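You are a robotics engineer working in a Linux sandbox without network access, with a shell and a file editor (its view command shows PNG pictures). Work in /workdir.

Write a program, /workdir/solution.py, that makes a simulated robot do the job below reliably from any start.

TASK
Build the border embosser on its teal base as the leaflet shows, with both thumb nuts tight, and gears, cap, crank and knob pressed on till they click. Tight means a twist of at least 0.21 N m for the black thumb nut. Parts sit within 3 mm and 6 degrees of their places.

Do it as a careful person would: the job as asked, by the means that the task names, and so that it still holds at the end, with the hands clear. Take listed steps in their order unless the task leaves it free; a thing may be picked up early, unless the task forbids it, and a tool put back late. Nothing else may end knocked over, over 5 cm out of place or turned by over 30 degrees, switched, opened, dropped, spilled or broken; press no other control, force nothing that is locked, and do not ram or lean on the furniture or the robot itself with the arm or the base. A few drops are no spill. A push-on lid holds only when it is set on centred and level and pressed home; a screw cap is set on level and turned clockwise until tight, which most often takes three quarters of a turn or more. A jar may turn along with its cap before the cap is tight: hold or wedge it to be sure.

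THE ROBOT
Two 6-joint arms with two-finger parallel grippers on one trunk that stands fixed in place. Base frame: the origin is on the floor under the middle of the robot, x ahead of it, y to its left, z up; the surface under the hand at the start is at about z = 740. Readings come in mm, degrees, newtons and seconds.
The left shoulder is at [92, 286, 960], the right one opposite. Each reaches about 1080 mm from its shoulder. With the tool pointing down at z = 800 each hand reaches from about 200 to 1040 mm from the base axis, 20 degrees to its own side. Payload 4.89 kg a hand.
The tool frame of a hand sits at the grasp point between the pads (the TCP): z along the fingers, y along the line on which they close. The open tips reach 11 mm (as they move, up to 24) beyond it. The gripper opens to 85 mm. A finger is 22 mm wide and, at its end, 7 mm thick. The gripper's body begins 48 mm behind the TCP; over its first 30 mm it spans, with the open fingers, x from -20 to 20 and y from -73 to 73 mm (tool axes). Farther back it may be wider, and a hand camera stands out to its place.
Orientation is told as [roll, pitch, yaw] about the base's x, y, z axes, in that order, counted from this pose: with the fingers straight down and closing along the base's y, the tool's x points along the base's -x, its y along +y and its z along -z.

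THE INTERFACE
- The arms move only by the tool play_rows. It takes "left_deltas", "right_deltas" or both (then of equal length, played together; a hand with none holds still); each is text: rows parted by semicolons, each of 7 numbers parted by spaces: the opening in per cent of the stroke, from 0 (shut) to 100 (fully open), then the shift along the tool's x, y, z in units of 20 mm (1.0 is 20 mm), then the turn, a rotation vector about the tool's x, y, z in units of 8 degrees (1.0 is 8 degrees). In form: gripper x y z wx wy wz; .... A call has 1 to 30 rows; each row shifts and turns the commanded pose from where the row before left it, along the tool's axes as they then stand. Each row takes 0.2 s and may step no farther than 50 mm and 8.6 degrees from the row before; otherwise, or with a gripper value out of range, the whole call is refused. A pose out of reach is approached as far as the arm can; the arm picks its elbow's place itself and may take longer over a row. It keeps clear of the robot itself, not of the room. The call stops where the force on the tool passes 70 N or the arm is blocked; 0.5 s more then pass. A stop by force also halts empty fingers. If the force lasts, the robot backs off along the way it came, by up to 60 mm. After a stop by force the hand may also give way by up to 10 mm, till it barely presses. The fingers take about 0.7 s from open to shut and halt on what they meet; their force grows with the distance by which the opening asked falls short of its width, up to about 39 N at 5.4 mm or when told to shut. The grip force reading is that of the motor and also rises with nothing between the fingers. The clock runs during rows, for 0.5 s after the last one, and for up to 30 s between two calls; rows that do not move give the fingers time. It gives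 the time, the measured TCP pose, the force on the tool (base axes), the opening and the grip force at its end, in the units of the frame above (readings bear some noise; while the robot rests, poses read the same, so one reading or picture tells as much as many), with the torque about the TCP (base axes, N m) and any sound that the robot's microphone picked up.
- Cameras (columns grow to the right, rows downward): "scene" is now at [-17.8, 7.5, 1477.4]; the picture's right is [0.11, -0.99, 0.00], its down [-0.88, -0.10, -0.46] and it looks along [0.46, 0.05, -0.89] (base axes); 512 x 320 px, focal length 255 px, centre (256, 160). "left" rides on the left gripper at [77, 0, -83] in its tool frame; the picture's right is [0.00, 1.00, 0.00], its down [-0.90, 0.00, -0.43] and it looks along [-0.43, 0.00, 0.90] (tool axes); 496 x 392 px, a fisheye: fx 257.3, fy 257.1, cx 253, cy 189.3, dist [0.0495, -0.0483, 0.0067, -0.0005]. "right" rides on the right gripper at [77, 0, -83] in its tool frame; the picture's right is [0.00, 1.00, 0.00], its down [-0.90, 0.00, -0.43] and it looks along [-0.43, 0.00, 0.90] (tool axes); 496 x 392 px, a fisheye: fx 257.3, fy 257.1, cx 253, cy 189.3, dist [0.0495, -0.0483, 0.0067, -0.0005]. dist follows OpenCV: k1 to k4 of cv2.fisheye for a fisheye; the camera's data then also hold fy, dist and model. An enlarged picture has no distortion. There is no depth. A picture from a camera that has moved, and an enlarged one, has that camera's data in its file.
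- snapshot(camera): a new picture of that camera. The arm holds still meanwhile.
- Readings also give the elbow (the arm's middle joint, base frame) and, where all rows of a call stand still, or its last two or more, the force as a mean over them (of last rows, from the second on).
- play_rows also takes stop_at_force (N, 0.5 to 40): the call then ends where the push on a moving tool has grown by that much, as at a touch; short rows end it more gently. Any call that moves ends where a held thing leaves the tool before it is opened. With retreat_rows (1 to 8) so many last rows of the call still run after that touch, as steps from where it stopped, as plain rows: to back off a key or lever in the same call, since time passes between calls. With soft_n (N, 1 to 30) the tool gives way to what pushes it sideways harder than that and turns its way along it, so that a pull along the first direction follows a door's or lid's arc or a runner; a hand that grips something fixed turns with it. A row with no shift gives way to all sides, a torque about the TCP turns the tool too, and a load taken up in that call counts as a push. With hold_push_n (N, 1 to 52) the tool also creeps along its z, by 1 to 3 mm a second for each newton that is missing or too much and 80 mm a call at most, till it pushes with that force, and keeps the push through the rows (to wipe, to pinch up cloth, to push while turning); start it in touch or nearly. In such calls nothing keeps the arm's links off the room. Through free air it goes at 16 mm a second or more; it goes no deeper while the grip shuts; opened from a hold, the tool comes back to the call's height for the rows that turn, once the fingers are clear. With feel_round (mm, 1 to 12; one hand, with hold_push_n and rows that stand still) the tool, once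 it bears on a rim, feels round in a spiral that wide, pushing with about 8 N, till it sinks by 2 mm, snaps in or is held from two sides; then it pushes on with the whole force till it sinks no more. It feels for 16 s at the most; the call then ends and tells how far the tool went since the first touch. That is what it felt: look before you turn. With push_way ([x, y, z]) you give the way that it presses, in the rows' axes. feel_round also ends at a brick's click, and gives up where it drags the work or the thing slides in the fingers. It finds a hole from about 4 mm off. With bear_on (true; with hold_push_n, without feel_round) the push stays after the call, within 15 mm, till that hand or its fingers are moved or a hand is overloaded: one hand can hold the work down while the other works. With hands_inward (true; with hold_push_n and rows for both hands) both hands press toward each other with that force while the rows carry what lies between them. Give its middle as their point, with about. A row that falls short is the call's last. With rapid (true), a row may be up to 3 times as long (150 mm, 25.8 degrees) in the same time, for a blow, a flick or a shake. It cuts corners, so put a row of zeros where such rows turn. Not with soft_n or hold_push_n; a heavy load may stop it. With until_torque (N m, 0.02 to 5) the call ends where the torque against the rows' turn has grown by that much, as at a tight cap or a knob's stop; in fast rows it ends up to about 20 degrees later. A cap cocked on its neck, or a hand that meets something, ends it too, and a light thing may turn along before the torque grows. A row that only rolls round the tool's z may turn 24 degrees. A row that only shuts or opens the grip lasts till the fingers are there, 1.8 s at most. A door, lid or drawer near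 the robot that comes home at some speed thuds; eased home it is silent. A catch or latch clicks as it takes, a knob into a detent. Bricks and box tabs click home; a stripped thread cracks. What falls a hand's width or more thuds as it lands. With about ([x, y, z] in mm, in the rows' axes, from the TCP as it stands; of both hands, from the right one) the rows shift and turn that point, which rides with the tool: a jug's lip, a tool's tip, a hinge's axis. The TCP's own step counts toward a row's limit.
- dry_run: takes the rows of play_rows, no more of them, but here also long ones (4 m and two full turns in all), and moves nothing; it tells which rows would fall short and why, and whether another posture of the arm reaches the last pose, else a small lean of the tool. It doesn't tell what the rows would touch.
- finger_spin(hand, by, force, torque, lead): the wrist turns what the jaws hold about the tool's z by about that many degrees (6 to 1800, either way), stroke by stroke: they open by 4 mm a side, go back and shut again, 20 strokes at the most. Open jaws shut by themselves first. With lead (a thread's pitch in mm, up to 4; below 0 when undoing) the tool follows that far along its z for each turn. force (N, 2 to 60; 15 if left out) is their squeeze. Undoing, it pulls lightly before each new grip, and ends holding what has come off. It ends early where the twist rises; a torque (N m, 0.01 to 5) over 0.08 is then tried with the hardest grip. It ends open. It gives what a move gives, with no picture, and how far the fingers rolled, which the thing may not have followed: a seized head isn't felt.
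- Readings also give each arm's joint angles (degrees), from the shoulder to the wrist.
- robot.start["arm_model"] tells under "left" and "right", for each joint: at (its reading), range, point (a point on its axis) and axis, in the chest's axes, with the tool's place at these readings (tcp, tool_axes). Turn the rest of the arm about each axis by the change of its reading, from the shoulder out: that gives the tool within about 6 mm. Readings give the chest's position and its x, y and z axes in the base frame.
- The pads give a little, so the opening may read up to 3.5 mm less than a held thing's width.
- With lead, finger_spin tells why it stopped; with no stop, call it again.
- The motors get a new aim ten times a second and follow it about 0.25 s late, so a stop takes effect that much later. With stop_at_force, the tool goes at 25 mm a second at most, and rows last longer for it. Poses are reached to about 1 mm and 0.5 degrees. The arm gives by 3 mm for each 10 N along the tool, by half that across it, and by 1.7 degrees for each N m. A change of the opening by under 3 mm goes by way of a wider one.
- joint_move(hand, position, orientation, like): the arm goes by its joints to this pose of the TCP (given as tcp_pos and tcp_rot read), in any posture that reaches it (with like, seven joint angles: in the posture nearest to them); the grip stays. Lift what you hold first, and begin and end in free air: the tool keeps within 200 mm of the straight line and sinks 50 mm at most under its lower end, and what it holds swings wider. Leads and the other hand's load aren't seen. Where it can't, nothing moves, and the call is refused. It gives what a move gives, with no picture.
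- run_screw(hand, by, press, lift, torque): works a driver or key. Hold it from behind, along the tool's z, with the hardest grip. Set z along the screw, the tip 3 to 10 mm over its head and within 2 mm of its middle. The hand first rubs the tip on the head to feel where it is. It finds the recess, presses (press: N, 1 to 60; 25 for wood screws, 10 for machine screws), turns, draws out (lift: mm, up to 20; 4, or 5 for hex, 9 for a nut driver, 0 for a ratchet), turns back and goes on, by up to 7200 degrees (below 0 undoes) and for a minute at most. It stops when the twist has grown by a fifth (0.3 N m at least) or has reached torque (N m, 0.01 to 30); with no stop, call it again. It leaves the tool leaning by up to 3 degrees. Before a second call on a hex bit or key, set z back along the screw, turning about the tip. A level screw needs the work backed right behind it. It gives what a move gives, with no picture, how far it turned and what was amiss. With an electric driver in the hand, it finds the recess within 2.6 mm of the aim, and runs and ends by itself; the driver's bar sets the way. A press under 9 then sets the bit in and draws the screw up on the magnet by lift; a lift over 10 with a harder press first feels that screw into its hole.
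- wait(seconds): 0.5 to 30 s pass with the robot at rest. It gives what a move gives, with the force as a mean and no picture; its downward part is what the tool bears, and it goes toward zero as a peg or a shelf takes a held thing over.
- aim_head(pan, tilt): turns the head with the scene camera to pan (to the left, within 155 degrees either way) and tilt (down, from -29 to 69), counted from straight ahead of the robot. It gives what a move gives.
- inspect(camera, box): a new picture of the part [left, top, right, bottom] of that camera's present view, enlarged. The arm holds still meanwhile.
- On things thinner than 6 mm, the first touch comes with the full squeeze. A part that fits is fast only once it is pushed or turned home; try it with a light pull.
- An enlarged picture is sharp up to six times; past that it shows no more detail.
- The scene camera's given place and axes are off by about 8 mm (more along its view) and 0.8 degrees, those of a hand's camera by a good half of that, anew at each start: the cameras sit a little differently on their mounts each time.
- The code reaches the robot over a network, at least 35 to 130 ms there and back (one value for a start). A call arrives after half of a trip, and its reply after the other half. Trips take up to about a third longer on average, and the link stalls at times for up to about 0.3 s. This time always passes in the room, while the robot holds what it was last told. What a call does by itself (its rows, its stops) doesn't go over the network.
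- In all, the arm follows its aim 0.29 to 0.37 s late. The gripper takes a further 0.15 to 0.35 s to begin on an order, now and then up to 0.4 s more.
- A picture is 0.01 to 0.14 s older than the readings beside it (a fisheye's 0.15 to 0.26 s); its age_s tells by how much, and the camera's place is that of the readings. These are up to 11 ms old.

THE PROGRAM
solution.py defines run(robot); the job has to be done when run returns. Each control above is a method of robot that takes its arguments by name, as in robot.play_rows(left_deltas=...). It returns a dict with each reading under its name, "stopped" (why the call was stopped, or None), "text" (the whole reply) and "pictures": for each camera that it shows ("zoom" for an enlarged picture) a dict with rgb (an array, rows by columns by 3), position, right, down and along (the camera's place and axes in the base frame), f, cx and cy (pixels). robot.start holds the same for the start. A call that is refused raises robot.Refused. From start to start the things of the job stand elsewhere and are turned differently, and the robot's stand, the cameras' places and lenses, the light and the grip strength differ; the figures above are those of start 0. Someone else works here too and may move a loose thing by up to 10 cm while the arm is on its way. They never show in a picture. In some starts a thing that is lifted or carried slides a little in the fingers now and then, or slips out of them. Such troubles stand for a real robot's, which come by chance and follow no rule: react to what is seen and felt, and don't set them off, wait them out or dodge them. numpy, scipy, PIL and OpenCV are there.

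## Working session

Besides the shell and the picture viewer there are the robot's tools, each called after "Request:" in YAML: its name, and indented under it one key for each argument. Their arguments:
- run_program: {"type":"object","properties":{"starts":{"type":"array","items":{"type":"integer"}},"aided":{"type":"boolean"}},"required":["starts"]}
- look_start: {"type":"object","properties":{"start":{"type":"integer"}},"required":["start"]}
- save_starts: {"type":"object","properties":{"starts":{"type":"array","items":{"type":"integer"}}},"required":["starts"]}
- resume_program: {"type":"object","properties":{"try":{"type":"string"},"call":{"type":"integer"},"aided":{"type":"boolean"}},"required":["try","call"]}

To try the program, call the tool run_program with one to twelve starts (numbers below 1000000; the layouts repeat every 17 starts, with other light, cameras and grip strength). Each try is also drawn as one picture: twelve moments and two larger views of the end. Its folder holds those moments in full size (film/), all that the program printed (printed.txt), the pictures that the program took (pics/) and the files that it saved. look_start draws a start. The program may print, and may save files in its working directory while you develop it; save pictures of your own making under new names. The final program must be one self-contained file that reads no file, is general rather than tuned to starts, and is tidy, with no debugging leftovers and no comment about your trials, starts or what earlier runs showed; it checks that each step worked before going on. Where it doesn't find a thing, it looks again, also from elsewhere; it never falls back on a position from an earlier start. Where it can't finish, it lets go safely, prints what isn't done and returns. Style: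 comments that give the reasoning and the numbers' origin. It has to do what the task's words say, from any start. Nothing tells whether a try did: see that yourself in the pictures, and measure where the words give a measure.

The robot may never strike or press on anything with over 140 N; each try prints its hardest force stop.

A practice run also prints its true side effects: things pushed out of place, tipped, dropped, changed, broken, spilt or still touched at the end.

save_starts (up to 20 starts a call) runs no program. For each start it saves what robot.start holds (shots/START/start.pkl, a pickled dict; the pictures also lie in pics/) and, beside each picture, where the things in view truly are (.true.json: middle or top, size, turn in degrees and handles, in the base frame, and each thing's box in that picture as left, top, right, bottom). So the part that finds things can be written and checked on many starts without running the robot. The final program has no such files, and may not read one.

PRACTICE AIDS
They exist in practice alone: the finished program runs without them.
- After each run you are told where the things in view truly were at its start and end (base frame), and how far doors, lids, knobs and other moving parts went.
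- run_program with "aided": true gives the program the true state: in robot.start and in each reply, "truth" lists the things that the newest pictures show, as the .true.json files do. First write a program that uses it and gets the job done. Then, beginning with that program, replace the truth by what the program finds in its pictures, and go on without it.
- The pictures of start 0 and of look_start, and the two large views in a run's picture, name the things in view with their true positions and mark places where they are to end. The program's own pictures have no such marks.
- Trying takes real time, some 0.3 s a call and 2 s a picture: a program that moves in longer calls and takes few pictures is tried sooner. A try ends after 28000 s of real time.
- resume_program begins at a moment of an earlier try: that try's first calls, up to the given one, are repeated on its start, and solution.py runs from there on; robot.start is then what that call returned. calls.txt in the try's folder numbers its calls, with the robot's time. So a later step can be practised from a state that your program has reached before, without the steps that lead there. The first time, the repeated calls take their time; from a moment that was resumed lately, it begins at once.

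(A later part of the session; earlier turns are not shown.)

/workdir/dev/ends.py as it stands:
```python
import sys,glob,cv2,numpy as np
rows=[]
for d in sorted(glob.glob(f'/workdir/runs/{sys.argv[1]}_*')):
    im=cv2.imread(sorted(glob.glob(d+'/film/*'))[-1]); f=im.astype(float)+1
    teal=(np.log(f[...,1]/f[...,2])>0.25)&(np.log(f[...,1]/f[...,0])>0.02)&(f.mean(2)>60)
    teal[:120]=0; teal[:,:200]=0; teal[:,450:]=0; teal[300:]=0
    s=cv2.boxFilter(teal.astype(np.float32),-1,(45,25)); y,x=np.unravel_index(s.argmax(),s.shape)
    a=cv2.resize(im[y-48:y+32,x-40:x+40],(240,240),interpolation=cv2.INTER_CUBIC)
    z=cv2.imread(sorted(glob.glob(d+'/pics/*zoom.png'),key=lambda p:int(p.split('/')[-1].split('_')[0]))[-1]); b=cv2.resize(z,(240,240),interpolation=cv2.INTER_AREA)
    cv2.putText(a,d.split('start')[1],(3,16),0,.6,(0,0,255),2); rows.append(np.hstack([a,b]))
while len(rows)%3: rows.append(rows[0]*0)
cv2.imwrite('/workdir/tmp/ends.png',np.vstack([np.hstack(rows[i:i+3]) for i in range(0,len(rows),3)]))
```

Request:
run_program:
  starts: [185,186,187,188,189,190,191,192,193,194]

```text
start 185: the program ran to its end; ended at 1589 s after 840 calls; force stops 0; side effects: none; picture: runs/041_start185/film.png
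truly, at the start (base frame, mm): bronze bush middle [362.0, -126.0, 758.0], turned 20.0 degrees; bronze bush middle [213.0, 31.0, 747.0], turned -60.0 degrees; bronze bush middle [509.0, 118.0, 748.0], turned -91.0 degrees; bronze bush middle [468.0, -225.0, 758.0], turned 150.0 degrees; brass pattern roller middle [412.0, 444.0, 795.0], turned 128.0 degrees; black pressure roller middle [252.0, -304.0, 755.0], turned 4.0 degrees; white strip guide middle [291.0, 448.0, 764.0], turned 159.0 degrees; spacer tube middle [411.0, 316.0, 777.0], turned -62.0 degrees; white strip guide middle [264.0, -88.0, 775.0], turned 12.0 degrees; spacer tube middle [266.0, -120.0, 777.0], turned -174.0 degrees; teal bridge plate middle [297.0, 80.0, 764.0], turned -90.0 degrees; black thumb nut middle [266.0, 313.0, 760.0], turned 70.0 degrees; black thumb nut middle [415.0, -256.0, 749.0], turned -68.0 degrees; orange gear middle [223.0, 135.0, 748.0], turned 52.0 degrees; yellow gear middle [387.0, 218.0, 759.0], turned 93.0 degrees; black spindle cap middle [273.0, 390.0, 757.0], turned -32.0 degrees
truly, at the end (base frame, mm): bronze bush middle [427.0, 96.0, 765.0], turned 46.0 degrees; bronze bush middle [427.0, 64.0, 765.0], turned -4.0 degrees; bronze bush middle [427.0, 64.0, 827.0], turned -62.0 degrees; bronze bush middle [427.0, 96.0, 827.0], turned -92.0 degrees; brass pattern roller middle [427.0, 96.0, 814.0], turned 70.0 degrees; black pressure roller middle [427.0, 64.0, 810.0], turned 122.0 degrees; white strip guide middle [394.0, 80.0, 782.0], turned 90.0 degrees; spacer tube middle [427.0, 10.0, 793.0], turned -117.0 degrees; white strip guide middle [459.0, 80.0, 782.0], turned -90.0 degrees; spacer tube middle [427.0, 150.0, 793.0], turned -131.0 degrees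; teal bridge plate middle [427.0, 80.0, 824.0], turned -90.0 degrees; black thumb nut middle [427.0, 10.0, 838.0], turned -35.0 degrees; black thumb nut middle [427.0, 150.0, 838.0], turned -169.0 degrees; orange gear middle [427.0, 96.0, 844.0], turned 6.0 degrees; yellow gear middle [427.0, 64.0, 844.0], turned 27.0 degrees; black spindle cap middle [427.0, 64.0, 858.0], turned -63.0 degrees
The embosser is built.

start 186: the program ran to its end; ended at 1617 s after 841 calls; force stops 0; side effects: none; picture: runs/041_start186/film.png
truly, at the start (base frame, mm): bronze bush middle [372.0, 248.0, 758.0], turned -5.0 degrees; bronze bush middle [468.0, -220.0, 758.0], turned -54.0 degrees; bronze bush middle [281.0, 184.0, 747.0], turned 116.0 degrees; bronze bush middle [304.0, -283.0, 758.0], turned 137.0 degrees; brass pattern roller middle [492.0, 257.0, 806.0], turned 97.0 degrees; black pressure roller middle [403.0, -172.0, 802.0], turned -34.0 degrees; white strip guide middle [349.0, 197.0, 775.0], turned -134.0 degrees; spacer tube middle [400.0, 118.0, 777.0], turned 68.0 degrees; white strip guide middle [330.0, -172.0, 775.0], turned 162.0 degrees; spacer tube middle [381.0, -277.0, 777.0], turned -78.0 degrees; teal bridge plate middle [347.0, -20.0, 764.0], turned -90.0 degrees; black thumb nut middle [455.0, 328.0, 749.0], turned -1.0 degrees; black thumb nut middle [262.0, 74.0, 749.0], turned -43.0 degrees; orange gear middle [255.0, 13.0, 748.0], turned 127.0 degrees; yellow gear middle [362.0, 290.0, 759.0], turned -92.0 degrees; black spindle cap middle [545.0, 117.0, 757.0], turned -127.0 degrees
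truly, at the end (base frame, mm): bronze bush middle [475.0, -35.0, 765.0], turned -163.0 degrees; bronze bush middle [475.0, -3.0, 765.0], turned -25.0 degrees; bronze bush middle [476.0, -3.0, 827.0], turned 86.0 degrees; bronze bush middle [476.0, -35.0, 827.0], turned 129.0 degrees; brass pattern roller middle [475.0, -3.0, 814.0], turned 66.0 degrees; black pressure roller middle [475.0, -35.0, 810.0], turned 21.0 degrees; white strip guide middle [508.0, -20.0, 782.0], turned -91.0 degrees; spacer tube middle [476.0, 51.0, 793.0], turned 37.0 degrees; white strip guide middle [442.0, -19.0, 782.0], turned -91.0 degrees; spacer tube middle [474.0, -89.0, 793.0], turned -3.0 degrees; teal bridge plate middle [475.0, -19.0, 824.0], turned -91.0 degrees; black thumb nut middle [474.0, -90.0, 838.0], turned -174.0 degrees; black thumb nut middle [476.0, 50.0, 838.0], turned -104.0 degrees; orange gear middle [475.0, -3.0, 844.0], turned 122.0 degrees; yellow gear middle [475.0, -35.0, 844.0], turned -179.0 degrees; black spindle cap middle [475.0, -35.0, 858.0], turned -142.0 degrees
right bush in the base: the bush has left the grip
The embosser is built.

start 187: the program ran to its end; ended at 1798 s after 983 calls; force stops 0; side effects: none; picture: runs/041_start187/film.png
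truly, at the start (base frame, mm): bronze bush middle [507.0, 404.0, 748.0], turned 169.0 degrees; bronze bush middle [251.0, -59.0, 758.0], turned -64.0 degrees; bronze bush middle [211.0, 59.0, 747.0], turned -14.0 degrees; bronze bush middle [197.0, -159.0, 747.0], turned -167.0 degrees; brass pattern roller middle [366.0, 415.0, 795.0], turned -118.0 degrees; black pressure roller middle [531.0, 166.0, 755.0], turned 4.0 degrees; white strip guide middle [436.0, 450.0, 764.0], turned -95.0 degrees; spacer tube middle [516.0, 295.0, 766.0], turned -156.0 degrees; white strip guide middle [397.0, -75.0, 775.0], turned 91.0 degrees; spacer tube middle [251.0, 47.0, 777.0], turned -71.0 degrees; teal bridge plate middle [297.0, 80.0, 764.0], turned -90.0 degrees; black thumb nut middle [206.0, 345.0, 749.0], turned -80.0 degrees; black thumb nut middle [514.0, -99.0, 754.0], turned 76.0 degrees; orange gear middle [428.0, -225.0, 759.0], turned -94.0 degrees; yellow gear middle [258.0, 232.0, 759.0], turned 15.0 degrees; black spindle cap middle [208.0, 182.0, 746.0], turned 63.0 degrees
truly, at the end (base frame, mm): bronze bush middle [427.0, 96.0, 765.0], turned 99.0 degrees; brass pattern roller middle [427.0, 96.0, 814.0], turned -176.0 degrees; black pressure roller middle [427.0, 63.0, 810.0], turned 180.0 degrees; white strip guide middle [460.0, 79.0, 782.0], turned -91.0 degrees; spacer tube middle [427.0, 150.0, 793.0], turned 168.0 degrees; white strip guide middle [394.0, 80.0, 782.0], turned 90.0 degrees; spacer tube middle [427.0, 10.0, 793.0], turned -101.0 degrees; teal bridge plate middle [427.0, 79.0, 824.0], turned -90.0 degrees; black thumb nut middle [427.0, 150.0, 838.0], turned -139.0 degrees; black thumb nut middle [427.0, 10.0, 838.0], turned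 -46.0 degrees; orange gear middle [427.0, 96.0, 844.0], turned -60.0 degrees; yellow gear middle [427.0, 63.0, 844.0], turned -20.0 degrees; black spindle cap middle [427.0, 63.0, 858.0], turned 92.0 degrees; silver crank middle [427.0, 72.0, 872.0], turned -89.0 degrees; red crank knob middle [428.0, 45.0, 894.0], turned -32.0 degrees
right bush in the base: the fingers missed the bush
right thumb nut: the thumb nut has left the grip
right thumb nut: the right hand did not get there: stopped in row 1 (right hand): the held thing left the tool; the commanded pose is now the measured one
crank: the crank has left the grip
The embosser is built.

start 188: the program ran to its end; ended at 1528 s after 796 calls; force stops 0; side effects: none; picture: runs/041_start188/film.png
truly, at the start (base frame, mm): bronze bush middle [321.0, 59.0, 747.0], turned 120.0 degrees; bronze bush middle [605.0, -373.0, 747.0], turned -179.0 degrees; bronze bush middle [491.0, 96.0, 758.0], turned -90.0 degrees; bronze bush middle [509.0, -347.0, 748.0], turned -96.0 degrees; brass pattern roller middle [321.0, 278.0, 795.0], turned -16.0 degrees; black pressure roller middle [417.0, -333.0, 802.0], turned -12.0 degrees; white strip guide middle [613.0, 329.0, 764.0], turned -61.0 degrees; spacer tube middle [296.0, 214.0, 766.0], turned 25.0 degrees; white strip guide middle [511.0, -304.0, 775.0], turned -174.0 degrees; spacer tube middle [621.0, 24.0, 766.0], turned -80.0 degrees; teal bridge plate middle [397.0, -20.0, 764.0], turned -90.0 degrees; black thumb nut middle [378.0, 319.0, 749.0], turned -169.0 degrees; black thumb nut middle [343.0, -317.0, 760.0], turned -58.0 degrees; orange gear middle [304.0, 8.0, 748.0], turned 11.0 degrees; yellow gear middle [506.0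, 234.0, 759.0], turned 174.0 degrees; black spindle cap middle [505.0, 357.0, 746.0], turned 70.0 degrees
truly, at the end (base frame, mm): bronze bush middle [527.0, -4.0, 827.0], turned 121.0 degrees; bronze bush middle [527.0, -4.0, 765.0], turned -133.0 degrees; bronze bush middle [527.0, -36.0, 765.0], turned -104.0 degrees; brass pattern roller middle [527.0, -4.0, 814.0], turned -39.0 degrees; black pressure roller middle [526.0, -36.0, 810.0], turned 82.0 degrees; white strip guide middle [559.0, -19.0, 782.0], turned -90.0 degrees; spacer tube middle [527.0, 50.0, 793.0], turned -5.0 degrees; white strip guide middle [493.0, -20.0, 782.0], turned -89.0 degrees; spacer tube middle [527.0, -90.0, 793.0], turned -109.0 degrees; teal bridge plate middle [526.0, -20.0, 824.0], turned -90.0 degrees; black thumb nut middle [527.0, -90.0, 838.0], turned 17.0 degrees; black thumb nut middle [526.0, 50.0, 838.0], turned -73.0 degrees; orange gear middle [527.0, -4.0, 844.0], turned 14.0 degrees; yellow gear middle [526.0, -36.0, 844.0], turned 109.0 degrees; black spindle cap middle [526.0, -36.0, 858.0], turned 26.0 degrees; silver crank middle [527.0, -29.0, 872.0], turned -90.0 degrees
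left bush in the bridge: the fingers did not get down to the bush
The embosser is built.

start 189: the program ran to its end; ended at 1508 s after 776 calls; force stops 0; side effects: none; picture: runs/041_start189/film.png
truly, at the start (base frame, mm): bronze bush middle [628.0, 303.0, 747.0], turned -36.0 degrees; bronze bush middle [406.0, -359.0, 747.0], turned -178.0 degrees; bronze bush middle [397.0, 118.0, 758.0], turned -177.0 degrees; bronze bush middle [616.0, -174.0, 747.0], turned -24.0 degrees; brass pattern roller middle [469.0, 330.0, 795.0], turned -137.0 degrees; black pressure roller middle [326.0, 20.0, 791.0], turned -21.0 degrees; white strip guide middle [306.0, 130.0, 764.0], turned 121.0 degrees; spacer tube middle [393.0, 171.0, 777.0], turned -168.0 degrees; white strip guide middle [585.0, -262.0, 775.0], turned -56.0 degrees; spacer tube middle [564.0, -372.0, 749.0], turned 174.0 degrees; teal bridge plate middle [397.0, -20.0, 764.0], turned -90.0 degrees; black thumb nut middle [380.0, 223.0, 760.0], turned -38.0 degrees; black thumb nut middle [659.0, -299.0, 749.0], turned 29.0 degrees; orange gear middle [317.0, -56.0, 748.0], turned -20.0 degrees; yellow gear middle [508.0, 176.0, 759.0], turned 104.0 degrees; black spindle cap middle [306.0, 233.0, 746.0], turned -47.0 degrees
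truly, at the end (base frame, mm): bronze bush middle [527.0, -4.0, 765.0], turned -83.0 degrees; bronze bush middle [527.0, -4.0, 827.0], turned 137.0 degrees; bronze bush middle [527.0, -36.0, 827.0], turned 40.0 degrees; brass pattern roller middle [527.0, -4.0, 814.0], turned 172.0 degrees; black pressure roller middle [527.0, -36.0, 810.0], turned 8.0 degrees; white strip guide middle [494.0, -19.0, 782.0], turned 90.0 degrees; spacer tube middle [527.0, 50.0, 793.0], turned 164.0 degrees; white strip guide middle [560.0, -19.0, 782.0], turned -90.0 degrees; spacer tube middle [527.0, -90.0, 793.0], turned -169.0 degrees; teal bridge plate middle [527.0, -20.0, 824.0], turned -90.0 degrees; black thumb nut middle [527.0, 50.0, 838.0], turned -82.0 degrees; black thumb nut middle [527.0, -90.0, 838.0], turned -18.0 degrees; orange gear middle [527.0, -4.0, 844.0], turned 12.0 degrees; yellow gear middle [527.0, -36.0, 844.0], turned 47.0 degrees; black spindle cap middle [527.0, -36.0, 858.0], turned -64.0 degrees; silver crank middle [527.0, -29.0, 872.0], turned -89.0 degrees
The embosser is built.

start 190: the program ran to its end; ended at 1589 s after 810 calls; force stops 0; side effects: none; picture: runs/041_start190/film.png
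truly, at the start (base frame, mm): bronze bush middle [549.0, 341.0, 758.0], turned 81.0 degrees; bronze bush middle [467.0, -278.0, 747.0], turned -93.0 degrees; bronze bush middle [282.0, 280.0, 750.0], turned 116.0 degrees; bronze bush middle [350.0, -215.0, 758.0], turned -73.0 degrees; brass pattern roller middle [561.0, 278.0, 795.0], turned 41.0 degrees; black pressure roller middle [451.0, -134.0, 802.0], turned -116.0 degrees; white strip guide middle [340.0, 446.0, 764.0], turned -156.0 degrees; spacer tube middle [386.0, 398.0, 777.0], turned -156.0 degrees; white strip guide middle [261.0, 20.0, 764.0], turned 30.0 degrees; spacer tube middle [460.0, -39.0, 777.0], turned 177.0 degrees; teal bridge plate middle [347.0, 80.0, 764.0], turned -90.0 degrees; black thumb nut middle [342.0, -107.0, 760.0], turned -148.0 degrees; black thumb nut middle [562.0, 45.0, 751.0], turned -102.0 degrees; orange gear middle [261.0, -51.0, 748.0], turned 7.0 degrees; yellow gear middle [271.0, 370.0, 748.0], turned -38.0 degrees; black spindle cap middle [250.0, 210.0, 746.0], turned 43.0 degrees
truly, at the end (base frame, mm): bronze bush middle [477.0, 95.0, 827.0], turned 50.0 degrees; bronze bush middle [477.0, 96.0, 765.0], turned -49.0 degrees; bronze bush middle [477.0, 63.0, 827.0], turned -176.0 degrees; bronze bush middle [477.0, 64.0, 766.0], turned -58.0 degrees; brass pattern roller middle [477.0, 95.0, 814.0], turned 10.0 degrees; black pressure roller middle [477.0, 63.0, 810.0], turned -53.0 degrees; white strip guide middle [444.0, 80.0, 782.0], turned 90.0 degrees; spacer tube middle [476.0, 9.0, 793.0], turned 147.0 degrees; white strip guide middle [510.0, 80.0, 782.0], turned 90.0 degrees; spacer tube middle [477.0, 150.0, 793.0], turned 158.0 degrees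; teal bridge plate middle [477.0, 79.0, 824.0], turned -90.0 degrees; black thumb nut middle [477.0, 150.0, 838.0], turned 148.0 degrees; black thumb nut middle [476.0, 10.0, 838.0], turned -157.0 degrees; orange gear middle [477.0, 95.0, 844.0], turned 6.0 degrees; yellow gear middle [476.0, 63.0, 844.0], turned -109.0 degrees; black spindle cap middle [476.0, 63.0, 858.0], turned 16.0 degrees
The embosser is built.

start 191: the program ran to its end; ended at 1601 s after 874 calls; force stops 0; side effects: none; picture: runs/041_start191/film.png
truly, at the start (base frame, mm): bronze bush middle [643.0, 314.0, 747.0], turned 129.0 degrees; bronze bush middle [811.0, -371.0, 747.0], turned -18.0 degrees; bronze bush middle [594.0, 338.0, 747.0], turned 61.0 degrees; bronze bush middle [657.0, -243.0, 758.0], turned 38.0 degrees; brass pattern roller middle [509.0, 241.0, 795.0], turned 113.0 degrees; black pressure roller middle [592.0, -240.0, 802.0], turned -30.0 degrees; white strip guide middle [836.0, 219.0, 764.0], turned 61.0 degrees; spacer tube middle [719.0, 316.0, 766.0], turned 151.0 degrees; white strip guide middle [716.0, -242.0, 775.0], turned 88.0 degrees; spacer tube middle [529.0, -141.0, 766.0], turned 0.0 degrees; teal bridge plate middle [597.0, -20.0, 764.0], turned -90.0 degrees; black thumb nut middle [507.0, -31.0, 749.0], turned 8.0 degrees; black thumb nut middle [797.0, -194.0, 760.0], turned -88.0 degrees; orange gear middle [836.0, -286.0, 748.0], turned 28.0 degrees; yellow gear middle [515.0, 310.0, 748.0], turned -147.0 degrees; black spindle cap middle [853.0, 259.0, 746.0], turned -29.0 degrees
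truly, at the end (base frame, mm): bronze bush middle [727.0, -4.0, 827.0], turned 10.0 degrees; bronze bush middle [727.0, -37.0, 827.0], turned 90.0 degrees; bronze bush middle [727.0, -4.0, 765.0], turned 7.0 degrees; bronze bush middle [727.0, -37.0, 765.0], turned 104.0 degrees; brass pattern roller middle [727.0, -4.0, 814.0], turned 90.0 degrees; black pressure roller middle [727.0, -37.0, 810.0], turned 49.0 degrees; white strip guide middle [760.0, -20.0, 782.0], turned 90.0 degrees; spacer tube middle [727.0, 49.0, 793.0], turned 114.0 degrees; white strip guide middle [694.0, -21.0, 782.0], turned 90.0 degrees; spacer tube middle [727.0, -91.0, 793.0], turned 45.0 degrees; teal bridge plate middle [727.0, -20.0, 824.0], turned -90.0 degrees; black thumb nut middle [727.0, 50.0, 838.0], turned -39.0 degrees; black thumb nut middle [727.0, -90.0, 838.0], turned -170.0 degrees; orange gear middle [727.0, -4.0, 844.0], turned 71.0 degrees; yellow gear middle [727.0, -37.0, 844.0], turned 140.0 degrees; black spindle cap middle [727.0, -37.0, 858.0], turned -88.0 degrees
right bush in the base: the right hand did not get there: stopped in row 9 (right hand): the held thing left the tool; the commanded pose is now the measured one
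The embosser is built.

start 192: the program ran to its end; ended at 1665 s after 889 calls; force stops 0; side effects: none; picture: runs/041_start192/film.png
truly, at the start (base frame, mm): bronze bush middle [193.0, -52.0, 747.0], turned 119.0 degrees; bronze bush middle [513.0, -62.0, 747.0], turned 131.0 degrees; bronze bush middle [193.0, 141.0, 747.0], turned -175.0 degrees; bronze bush middle [440.0, -181.0, 758.0], turned 12.0 degrees; brass pattern roller middle [379.0, 326.0, 795.0], turned -84.0 degrees; black pressure roller middle [407.0, -299.0, 766.0], turned -22.0 degrees; white strip guide middle [430.0, 237.0, 775.0], turned -112.0 degrees; spacer tube middle [474.0, 335.0, 749.0], turned 7.0 degrees; white strip guide middle [513.0, -182.0, 764.0], turned 85.0 degrees; spacer tube middle [248.0, 53.0, 777.0], turned 12.0 degrees; teal bridge plate middle [297.0, -20.0, 764.0], turned -90.0 degrees; black thumb nut middle [482.0, 153.0, 760.0], turned 170.0 degrees; black thumb nut middle [210.0, -282.0, 749.0], turned -127.0 degrees; orange gear middle [388.0, -194.0, 759.0], turned -151.0 degrees; yellow gear middle [396.0, 119.0, 759.0], turned -159.0 degrees; black spindle cap middle [483.0, 220.0, 757.0], turned -105.0 degrees
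truly, at the end (base frame, mm): bronze bush middle [427.0, -4.0, 827.0], turned 151.0 degrees; bronze bush middle [427.0, -36.0, 827.0], turned -92.0 degrees; bronze bush middle [427.0, -36.0, 765.0], turned 97.0 degrees; bronze bush middle [427.0, -4.0, 765.0], turned -24.0 degrees; brass pattern roller middle [427.0, -4.0, 814.0], turned -127.0 degrees; black pressure roller middle [427.0, -35.0, 810.0], turned 176.0 degrees; white strip guide middle [394.0, -19.0, 782.0], turned -90.0 degrees; spacer tube middle [427.0, -90.0, 793.0], turned -33.0 degrees; white strip guide middle [460.0, -19.0, 782.0], turned 90.0 degrees; spacer tube middle [427.0, 50.0, 793.0], turned -4.0 degrees; teal bridge plate middle [427.0, -20.0, 824.0], turned -90.0 degrees; black thumb nut middle [427.0, 50.0, 838.0], turned 143.0 degrees; black thumb nut middle [427.0, -90.0, 838.0], turned -152.0 degrees; orange gear middle [427.0, -4.0, 844.0], turned -123.0 degrees; yellow gear middle [427.0, -35.0, 844.0], turned 155.0 degrees; black spindle cap middle [427.0, -35.0, 858.0], turned -72.0 degrees
The embosser is built.

start 193: the program ran to its end; ended at 1509 s after 777 calls; force stops 0; side effects: none; picture: runs/041_start193/film.png
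truly, at the start (base frame, mm): bronze bush middle [285.0, 23.0, 748.0], turned -162.0 degrees; bronze bush middle [305.0, -255.0, 758.0], turned 57.0 degrees; bronze bush middle [367.0, 131.0, 758.0], turned 46.0 degrees; bronze bush middle [470.0, -187.0, 758.0], turned 18.0 degrees; brass pattern roller middle [558.0, -61.0, 795.0], turned 82.0 degrees; black pressure roller middle [523.0, -453.0, 755.0], turned -178.0 degrees; white strip guide middle [404.0, 217.0, 775.0], turned 6.0 degrees; spacer tube middle [562.0, 42.0, 766.0], turned -12.0 degrees; white strip guide middle [530.0, -194.0, 775.0], turned 39.0 degrees; spacer tube middle [247.0, -343.0, 766.0], turned -86.0 degrees; teal bridge plate middle [347.0, -70.0, 764.0], turned -90.0 degrees; black thumb nut middle [464.0, -262.0, 760.0], turned 103.0 degrees; black thumb nut middle [577.0, -316.0, 749.0], turned -143.0 degrees; orange gear middle [380.0, -396.0, 756.0], turned 20.0 degrees; yellow gear middle [479.0, 116.0, 759.0], turned 131.0 degrees; black spindle cap middle [293.0, 183.0, 757.0], turned 178.0 degrees
truly, at the end (base frame, mm): bronze bush middle [477.0, -86.0, 827.0], turned 170.0 degrees; bronze bush middle [477.0, -86.0, 765.0], turned 147.0 degrees; bronze bush middle [476.0, -54.0, 765.0], turned 22.0 degrees; bronze bush middle [476.0, -54.0, 827.0], turned -41.0 degrees; brass pattern roller middle [476.0, -54.0, 814.0], turned 76.0 degrees; black pressure roller middle [477.0, -86.0, 810.0], turned -51.0 degrees; white strip guide middle [443.0, -70.0, 782.0], turned -90.0 degrees; spacer tube middle [476.0, 0.0, 793.0], turned -44.0 degrees; white strip guide middle [509.0, -70.0, 782.0], turned 90.0 degrees; spacer tube middle [477.0, -141.0, 793.0], turned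 -9.0 degrees; teal bridge plate middle [476.0, -70.0, 824.0], turned -90.0 degrees; black thumb nut middle [476.0, -140.0, 838.0], turned 66.0 degrees; black thumb nut middle [476.0, 0.0, 838.0], turned -165.0 degrees; orange gear middle [476.0, -54.0, 844.0], turned 151.0 degrees; yellow gear middle [477.0, -86.0, 844.0], turned 23.0 degrees; black spindle cap middle [477.0, -86.0, 858.0], turned 102.0 degrees
The embosser is built.

start 194: the program ran to its end; ended at 913 s after 667 calls; force stops 0; side effects: none; picture: runs/041_start194/film.png
truly, at the start (base frame, mm): bronze bush middle [273.0, 118.0, 747.0], turned -24.0 degrees; bronze bush middle [561.0, 296.0, 748.0], turned -26.0 degrees; bronze bush middle [406.0, -324.0, 747.0], turned -175.0 degrees; brass pattern roller middle [496.0, 154.0, 806.0], turned 143.0 degrees; black pressure roller middle [251.0, -193.0, 791.0], turned 113.0 degrees; white strip guide middle [413.0, 380.0, 764.0], turned 123.0 degrees; spacer tube middle [379.0, 324.0, 777.0], turned 76.0 degrees; white strip guide middle [253.0, 2.0, 746.0], turned -102.0 degrees; spacer tube middle [550.0, -134.0, 777.0], turned -36.0 degrees; teal bridge plate middle [347.0, 30.0, 764.0], turned -90.0 degrees; black thumb nut middle [274.0, 219.0, 754.0], turned 88.0 degrees; black thumb nut middle [562.0, 79.0, 751.0], turned -56.0 degrees; orange gear middle [253.0, -99.0, 748.0], turned -145.0 degrees; yellow gear middle [335.0, 387.0, 748.0], turned -85.0 degrees; black spindle cap middle [455.0, 265.0, 757.0], turned 172.0 degrees; silver crank middle [461.0, -220.0, 766.0], turned 20.0 degrees
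truly, at the end (base frame, mm): bronze bush middle [251.0, 36.0, 747.0], turned 105.0 degrees; bronze bush middle [477.0, 46.0, 765.0], turned -69.0 degrees; bronze bush middle [561.0, 296.0, 748.0], turned -26.0 degrees; bronze bush middle [406.0, -324.0, 747.0], turned -175.0 degrees; brass pattern roller middle [496.0, 154.0, 806.0], turned 143.0 degrees; black pressure roller middle [251.0, -193.0, 791.0], turned 113.0 degrees; white strip guide middle [413.0, 380.0, 764.0], turned 123.0 degrees; spacer tube middle [379.0, 324.0, 777.0], turned 76.0 degrees; white strip guide middle [253.0, 2.0, 746.0], turned -102.0 degrees; spacer tube middle [550.0, -134.0, 777.0], turned -36.0 degrees; teal bridge plate middle [347.0, 30.0, 764.0], turned -90.0 degrees; black thumb nut middle [274.0, 219.0, 754.0], turned 88.0 degrees; black thumb nut middle [562.0, 79.0, 751.0], turned -56.0 degrees; orange gear middle [253.0, -99.0, 748.0], turned -145.0 degrees; yellow gear middle [335.0, 387.0, 748.0], turned -85.0 degrees; black spindle cap middle [455.0, 265.0, 757.0], turned 172.0 degrees
left bush in the base: the fingers missed the bush
left bush in the base: the fingers missed the bush
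left bush in the base: the fingers missed the bush
left bush in the base: the fingers missed the bush
left bush in the base: the fingers missed the bush
left bush in the base: the fingers missed the bush
right bush in the base: the fingers missed the bush
right bush in the base: the fingers missed the bush
right bush in the base: the fingers missed the bush
right bush in the base: the fingers missed the bush
right bush in the base: the fingers missed the bush
right bush in the base: the fingers missed the bush
right bush in the base: the fingers missed the bush
Stopped: the right bush in the base could not be put in.
Not done: right bush in the base, far guide, near guide, brass roller, black roller, left spacer, right spacer, bridge, left bush in the bridge, right bush in the bridge, left thumb nut, right thumb nut, orange gear, yellow gear, cap, crank, knob.
```

```bash
cd /workdir && python3 dev/ends.py 041; ls runs/041_start194 runs/041_start194/pics | head -30; ls runs/041_start194/pics | wc -l; head -c 600 runs/041_start194/calls.txt; grep -n "missed" src/*.py
```

```text
runs/041_start194:
calls.txt
film
film.png
pics
printed.txt
solution.py

runs/041_start194/pics:
000_left.json
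000_left.png
000_right.json
000_right.png
000_scene.json
000_scene.png
006_zoom.json
006_zoom.png
009_zoom.json
009_zoom.png
013_zoom.json
013_zoom.png
016_zoom.json
016_zoom.png
020_zoom.json
020_zoom.png
023_zoom.json
023_zoom.png
028_zoom.json
028_zoom.png
032_zoom.json
302
1 0.4 s dry_run
2 2.5 s play_rows
3 2.7 s dry_run
4 5.7 s play_rows
5 5.8 s inspect
6 6.1 s dry_run
7 8.4 s play_rows
8 8.6 s inspect
9 8.8 s dry_run
10 11.4 s play_rows
11 11.5 s inspect
12 11.8 s dry_run
13 14.4 s play_rows
14 14.5 s inspect
15 14.8 s dry_run
16 18.3 s play_rows
17 18.5 s inspect
18 18.8 s dry_run
19 22.0 s play_rows
20 22.1 s inspect
21 22.4 s dry_run
22 29.2 s play_rows
23 30.4 s play_rows
24 30.5 s inspect
25 30.8 s dry_run
26 34.3 s play_rows
27 34.5 s inspect
28 34.6 s dry_run
29 37.2 s play_rows
30 37.3 s inspect
31 37.5 s dry_run
32 40.5 s play_rows
33 40.6 s inspect
src/40_arm.py:230:    def missed(self, pose, stopped=None):
src/50_moves.py:115:            arm.missed(goal, stopped)
src/70_bench.py:195:            arm.missed(tool, stopped)
src/70_bench.py:201:            arm.missed(tool)
src/70_bench.py:204:            raise Trouble(f"the fingers missed the {part.kind.name}")
src/70_bench.py:217:            arm.missed(tool)
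src/70_bench.py:286:        arm.missed(start)
```

View /workdir/runs/041_start194/film.png

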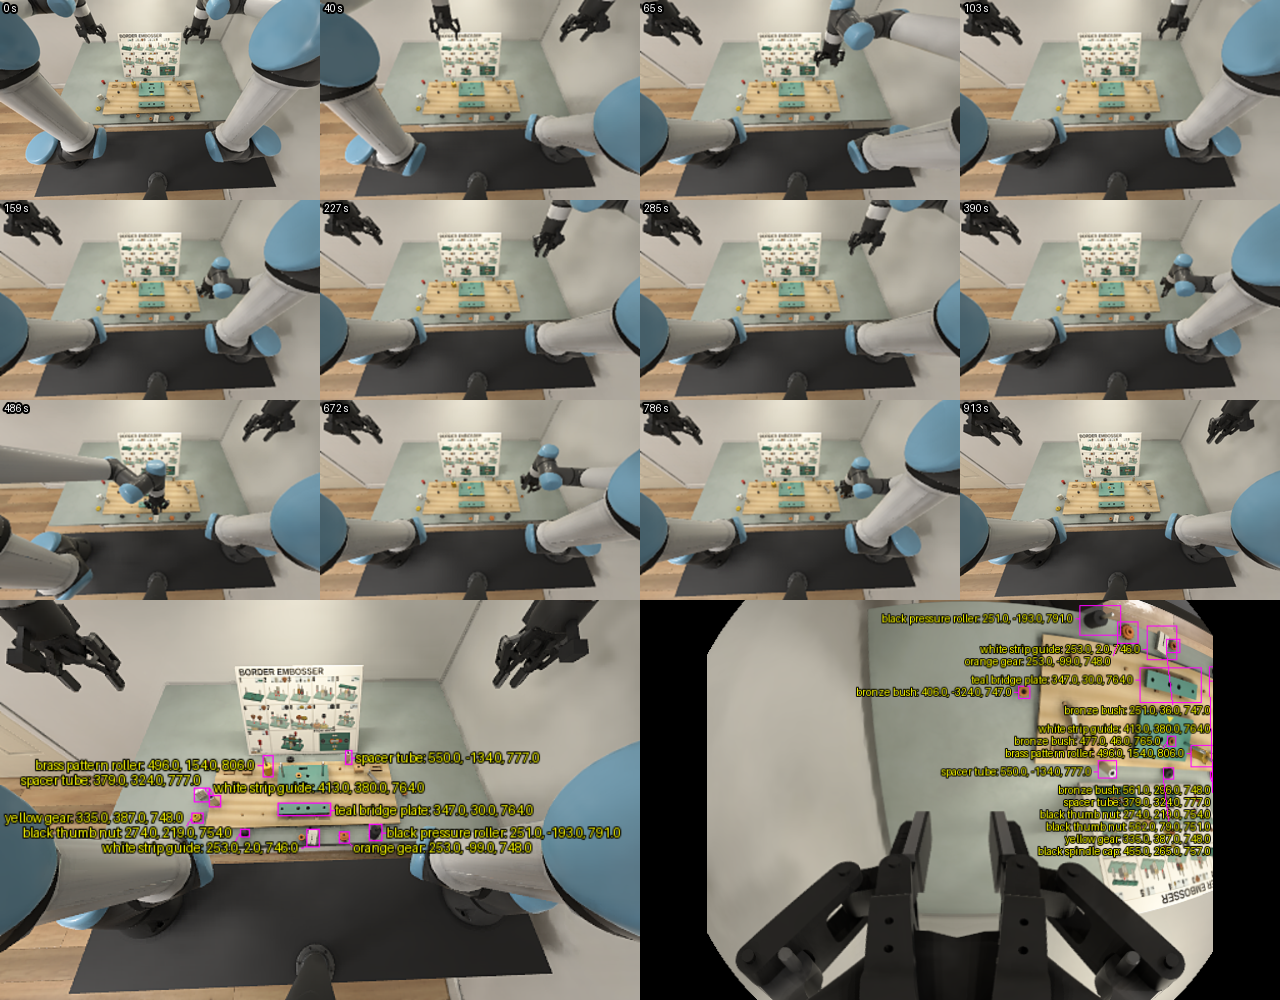

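```bash
cd /workdir && sed -n 120,235p src/70_bench.py; sed -n 222,245p src/40_arm.py; grep -n "misses" src/*.py; sed -n 60,175p runs/041_start194/calls.txt | awk '{printf "%s:%s:%s ", $1,$2,$4}'
```

```text
            near = [p for p in self.loose if np.linalg.norm(p.centre - part.centre) < 30]
            note("examined", part.kind.name, part.centre, round(part.pose.tilt), [(p.kind.name, p.centre - part.centre, round(p.pose.tilt), round(float(p.sharp), 2), round(float(p.coloured), 2)) for p in near])
            same = [p for p in near if p.kind is part.kind]
            if same:
                return min(same, key=lambda p: np.linalg.norm(p.centre - part.centre))
        self.look_round(part.centre)
        return None

    def searches(self):
        """Ever wider searches; yields after each."""
        yield
        surplus = Counter(part.kind for part in self.loose) - self.needed
        for part in sorted(self.loose, key=lambda part: part.sharp):
            if part in self.loose and (part.kind in surplus or 0 < part.sharp < 0.6):
                self.examine(part)
                yield
        for patches, yaw in ((NEAR_PATCHES, 50), (FAR_PATCHES, 0), (NEAR_PATCHES, -50)):
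            for arm in self.arms:
                self.take_in(self.patch_views(arm, patches, yaw))
                yield

    def find(self, kind):
        for _ in self.searches():
            parts = [part for part in self.loose if part.kind is kind]
            if parts:
                return parts
        raise NotFound(f"no {kind.name} is to be seen")

    # -----------------------------------------------------------------------------------------
    # Handling
    # -----------------------------------------------------------------------------------------

    def plan_aside(self, parts, rests):
        """The best plan to lay one of the parts on a free spot, as nearly upright as can be."""
        for rest in rests:
            plans = [plan_rest(arm, part, rest, self.bodies(part))
                     for part in parts for arm in self.arms]
            if any(plans):
                return min(filter(None, plans), key=lambda plan: plan.cost)
        return None

    def plan_for(self, seat, parts, choosy=False):
        """The best plan to take one of the parts straight to the seat, else to a better place.
        An awkward straight plan gives way to an easy detour: to any if choosy, else only to one
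        that stands the part up."""
        plans = [plan_move(arm, part, seat.grasps, seat.ends(), self.bodies(part), seat.entry + 6)
                 for part in parts for arm in self.arms]
        if not any(plans):
            return self.plan_aside(parts, seat.kind.rests)
        plan = min(filter(None, plans), key=lambda plan: plan.cost - 2 * plan.part.sharp)
        plan.direct = True
        rests = [R for R in seat.kind.rests if choosy or R[2, 2] > plan.part.pose.axis[2] + 0.2]
        detour = plan.cost > 5.5 and self.plan_aside(parts, rests)
        return detour if detour and detour.cost + 2 < plan.cost else plan

    def grip(self, plan):
        arm, grasp, part = plan.arm, plan.grasp, plan.part
        self.use(arm)
        travel(arm, backed(plan.start @ grasp.tool, HOVER), self.bodies(),
               opening=min(grasp.width + 2 * plan.play, STROKE))
        # A last look, from where the errors of the camera's mount matter least.
        view = arm.look(part.centre, 2 * part.shape.reach + 40)
        stiffness = springs((0.8, 0.8, 0.2), (0.5, 0.5, 2))
        seen = fit(part, [view], self.bodies(part)[1:], stiffness, (1.8, 1.2, 0.8, 0.6))
        note("  hover", seen.centre - part.centre, seen.sharp)
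        keep("hover", [view], seen)
        if seen.sharp < 0.5 * part.sharp:
            raise Trouble(f"the {part.kind.name} is no longer where it was")
        tool = seen.pose @ part.pose.inverse() @ plan.start @ grasp.tool
        stopped = (arm.line(backed(tool, 7), step=5, stop_at_force=4)
                   or arm.line(tool, step=1.5, stop_at_force=4))
        if not stopped:
            arm.settle(tool, 1.6)
        if tool.local(arm.pose.t)[2] < -2.2 or np.linalg.norm(arm.pose.t - tool.t) > 4:
            note("  short", tool.local(arm.pose.t), stopped)
            arm.missed(tool, stopped)
            self.withdraw(arm)
            raise Trouble(f"the fingers did not get down to the {part.kind.name}")
        arm.set_fingers(0)
        note("  gripped", grasp.width, arm.width, float(arm.reading("gripper_force")), tool.local(arm.pose.t), arm.force)
        if not width_fits(arm, grasp):
            arm.missed(tool)
            arm.set_fingers(min(max(grasp.width, arm.width) + 2 * plan.play, STROKE))
            self.withdraw(arm)
            raise Trouble(f"the fingers missed the {part.kind.name}")
        # The pads centre the part across; along them it stays where it lay.
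        off = tool.local(arm.pose.t) * (1, 0, 1)
        arm.load = Part(part.kind, grasp.tool.inverse().shifted(-off))
        arm.grasp = grasp
        self.loose.remove(part)

    def take(self, plan):
        """Grips the part and lifts it a little."""
        self.grip(plan)
        arm, tool = plan.arm, plan.arm.pose
        arm.line(tool.shifted(25 * Z), step=10, rest=3)
        if not width_fits(arm, plan.grasp):
            arm.missed(tool)
        self.check_load(arm)

    def check_load(self, arm, pushed=False):
        """Looks how the part sits in the fingers. Gives whether it has slid."""
        if not width_fits(arm, arm.grasp):
            raise Trouble(f"the {arm.load.kind.name} has left the grip")
        tool, load = arm.pose, arm.load
        view = arm.look(tool(load.centre) - 6 * Z, min(2 * load.shape.reach + 45, 135))
        others = self.bodies()[1:]
        # A post or a shaft may stand right before the camera.
        edges, _ = seen_edges(view, Part(load.kind, tool @ load.pose), view.blockers)
        if unhidden(view, edges, others).sum() <= 0.5 * len(edges):
            note("  in hand hidden")
            return False
        part = find_in_hand(view, tool, tip_depth(arm.width), load, others, pushed)
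        # The camera tells the slide and the swivel; across, the pads know better.
        swivel = (turn_vector(part.pose.R @ (tool @ load.pose).R.T) @ tool.R)[1]
        shift = (tool.local(part.centre) - load.centre) * (1, 0, 1)
        gap = np.min([(np.sqrt(np.maximum(squares, 0)) - radii[:, None] - other_radii).min((1, 2)),
                      (own - radii[20:, None] - radii[:10]).min((1, 2)),
                      clearance(points[:, 10:], radii[10:], [plate], 40) - 7], 0)
        # The table stands in a corner, with walls along its right and its far edge.
        x, y, z = np.moveaxis(points, -1, 0)
        room = np.min([y - TABLE[2], TABLE[1] - x, np.maximum(SHELF_X - x, SHELF_Z - z)], 0)
        return ok & (gap > 18) & ((room - radii).min(1) > 15), roll, gap

    def missed(self, pose, stopped=None):
        """A pose that has failed is tried last; one in which a link met something, never."""
        self.misses.append((pose, np.inf if stopped and "blocked" in stopped else 2.0))

    def listen(self, reply):
        """A part snaps as it goes home, and pops as it comes off. Any reply may tell of it."""
        for line in reply["text"].splitlines():
            if line.startswith("heard"):
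                snapped = self.clicked or "snap" in line or "click" in line
                self.clicked = snapped and "pop" not in line
                note("    ", line, "pictures" in reply and "zoom" in reply["pictures"])
        return reply

    def call(self, control, **arguments):
        try:
            reply = getattr(self.robot, control)(**arguments)
src/10_shapes.py:95:        the way to that point; infinite where it misses."""
src/30_fit.py:163:    rows, misses, scales = [], [], []
src/30_fit.py:171:        misses.append(((found - view.project(points)) * normals).sum(1))
src/30_fit.py:173:    rows, misses, scales = map(np.concatenate, (rows, misses, scales))
src/30_fit.py:177:        far_off = (misses - rows @ step) / (leniency * scales)
src/30_fit.py:180:                               rows.T @ (weights * misses) + stiffness @ pull)
src/40_arm.py:120:        self.misses = []  # the tool's poses that it has failed in, each with what a new try costs
src/40_arm.py:232:        self.misses.append((pose, np.inf if stopped and "blocked" in stopped else 2.0))
src/50_moves.py:42:    random = np.random.default_rng(len(arm.misses))
src/50_moves.py:203:    def misses(x):
src/50_moves.py:213:        return np.concatenate([(x - prior) / spreads, *(0.5 * np.arcsinh(m) for m in misses(x))])
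src/50_moves.py:215:    return [np.median(abs(m)) for m in misses(least_squares(errors, prior, x_scale=spreads).x)]
src/50_moves.py:261:            misses = solve_calibration(arm, shots)
src/50_moves.py:263:    if len(shots) > 5 and max(misses) > 0.45:
src/50_moves.py:264:        del shots[np.argmax(misses)]
src/50_moves.py:265:        misses = solve_calibration(arm, shots)
src/50_moves.py:267:    if len(shots) < 4 or np.median(misses) > 0.5 or np.ptp(turns) < 70:
src/50_moves.py:270:    note("calibrated", arm.side, len(shots), np.array(misses), arm.kit.t, turn_vector(arm.lean), arm.mount, arm.bias)
src/50_moves.py:282:                and all(remoteness(goal, miss) > 40 for miss, _ in arm.misses)
src/60_grasps.py:133:    for (miss, cost), k in itertools.product(arm.misses, live):
src/80_job.py:360:                arm.misses.clear()
60:68.0:dry_run 61:70.6:play_rows 62:70.7:inspect 63:71.0:dry_run 64:74.6:play_rows 65:74.7:inspect 66:75.1:dry_run 67:78.2:play_rows 68:78.4:inspect 69:78.7:dry_run 70:85.5:play_rows 71:86.6:play_rows 72:86.8:inspect 73:87.1:dry_run 74:90.7:play_rows 75:90.8:inspect 76:90.9:dry_run 77:93.5:play_rows 78:93.6:inspect 79:93.8:dry_run 80:96.8:play_rows 81:96.9:inspect 82:97.0:dry_run 83:99.6:play_rows 84:99.7:inspect 85:99.9:dry_run 86:103.2:play_rows 87:103.4:inspect 88:103.5:dry_run 89:106.1:play_rows 90:106.2:inspect 91:106.3:dry_run 92:108.9:play_rows 93:109.0:inspect 94:109.2:dry_run 95:111.8:play_rows 96:111.9:inspect 97:142.0:dry_run 98:144.8:play_rows 99:144.9:inspect 100:145.0:dry_run 101:147.2:play_rows 102:147.3:inspect 103:150.6:play_rows 104:151.6:play_rows 105:151.7:dry_run 106:153.7:play_rows 107:153.8:inspect 108:157.3:play_rows 109:159.1:play_rows 110:160.2:play_rows 111:161.6:play_rows 112:162.6:play_rows 113:164.1:play_rows 114:165.1:play_rows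 115:166.3:play_rows 116:168.1:play_rows 117:168.2:dry_run 118:170.8:play_rows 119:172.6:play_rows 120:173.5:play_rows 121:173.7:inspect 122:173.8:dry_run 123:176.4:play_rows 124:176.5:inspect 125:180.0:dry_run 126:182.4:play_rows 127:182.5:dry_run 128:185.9:play_rows 129:186.0:inspect 130:186.2:dry_run 131:188.6:play_rows 132:188.7:inspect 133:188.9:dry_run 134:191.2:play_rows 135:191.4:inspect 136:191.5:dry_run 137:193.7:play_rows 138:193.8:inspect 139:195.3:dry_run 140:199.1:play_rows 141:199.2:dry_run 142:201.8:play_rows 143:201.9:inspect 144:202.1:dry_run 145:204.2:play_rows 146:204.3:inspect 147:207.6:play_rows 148:208.6:play_rows 149:208.7:dry_run 150:210.7:play_rows 151:210.8:inspect 152:214.2:play_rows 153:216.0:play_rows 154:217.4:play_rows 155:218.4:play_rows 156:220.0:play_rows 157:220.9:play_rows 158:222.3:play_rows 159:224.1:play_rows 160:224.2:dry_run 161:226.8:play_rows 162:228.6:play_rows 163:229.6:play_rows 164:229.7:inspect 165:229.8:dry_run 166:232.4:play_rows 167:232.5:inspect 168:235.4:dry_run 169:237.8:play_rows 170:237.9:dry_run 171:241.3:play_rows 172:241.4:inspect 173:241.6:dry_run 174:243.9:play_rows 175:244.1:inspect 
```

```bash
cd /workdir && ls src dev; cat src/9*.py | sed -n 1,330p
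```

```text
dev:
base0.py
cal006.npy
cal007.npy
collect.py
e1.py
e50.py
e51.py
e52.py
e53.py
e54.py
e55.py
e56.py
e57.py
ed.py
ends.py
geo.py
hook.py
k.py
lib.py
lint.py
m1.py
m2.py
m3.py
m4.py
m5.py
r1.py
r2.py
r3.py
r4.py
r5.py
r6.py
recal.py
show.sh
sim.py
sum.sh
t1.py
t10.py
t11.py
t12.py
t13.py
t14.py
t15.py
t16.py
t17.py
t18.py
t19.py
t2.py
t20.py
t21.py
t22.py
t23.py
t24.py
t25.py
t26.py
t27.py
t28.py
t29.py
t3.py
t30.py
t31.py
t32.py
t4.py
t40.py
t41.py
t42.py
t43.py
t44.py
t45.py
t5.py
t50.py
t51.py
t52.py
t53.py
t54.py
t55.py
t56.py
t57.py
t58.py
t59.py
t6.py
t60.py
t61.py
t62.py
t63.py
t64.py
t7.py
t70.py
t71.py
t72.py
t73.py
t74.py
t75.py
t76.py
t77.py
t8.py
t9.py
vis0.py
x1.py
x2.py

src:
00_head.py
10_shapes.py
15_kinds.py
20_view.py
30_fit.py
40_arm.py
50_moves.py
60_grasps.py
65_seats.py
70_bench.py
80_job.pycat: 'src/9*.py': No such file or directory
```

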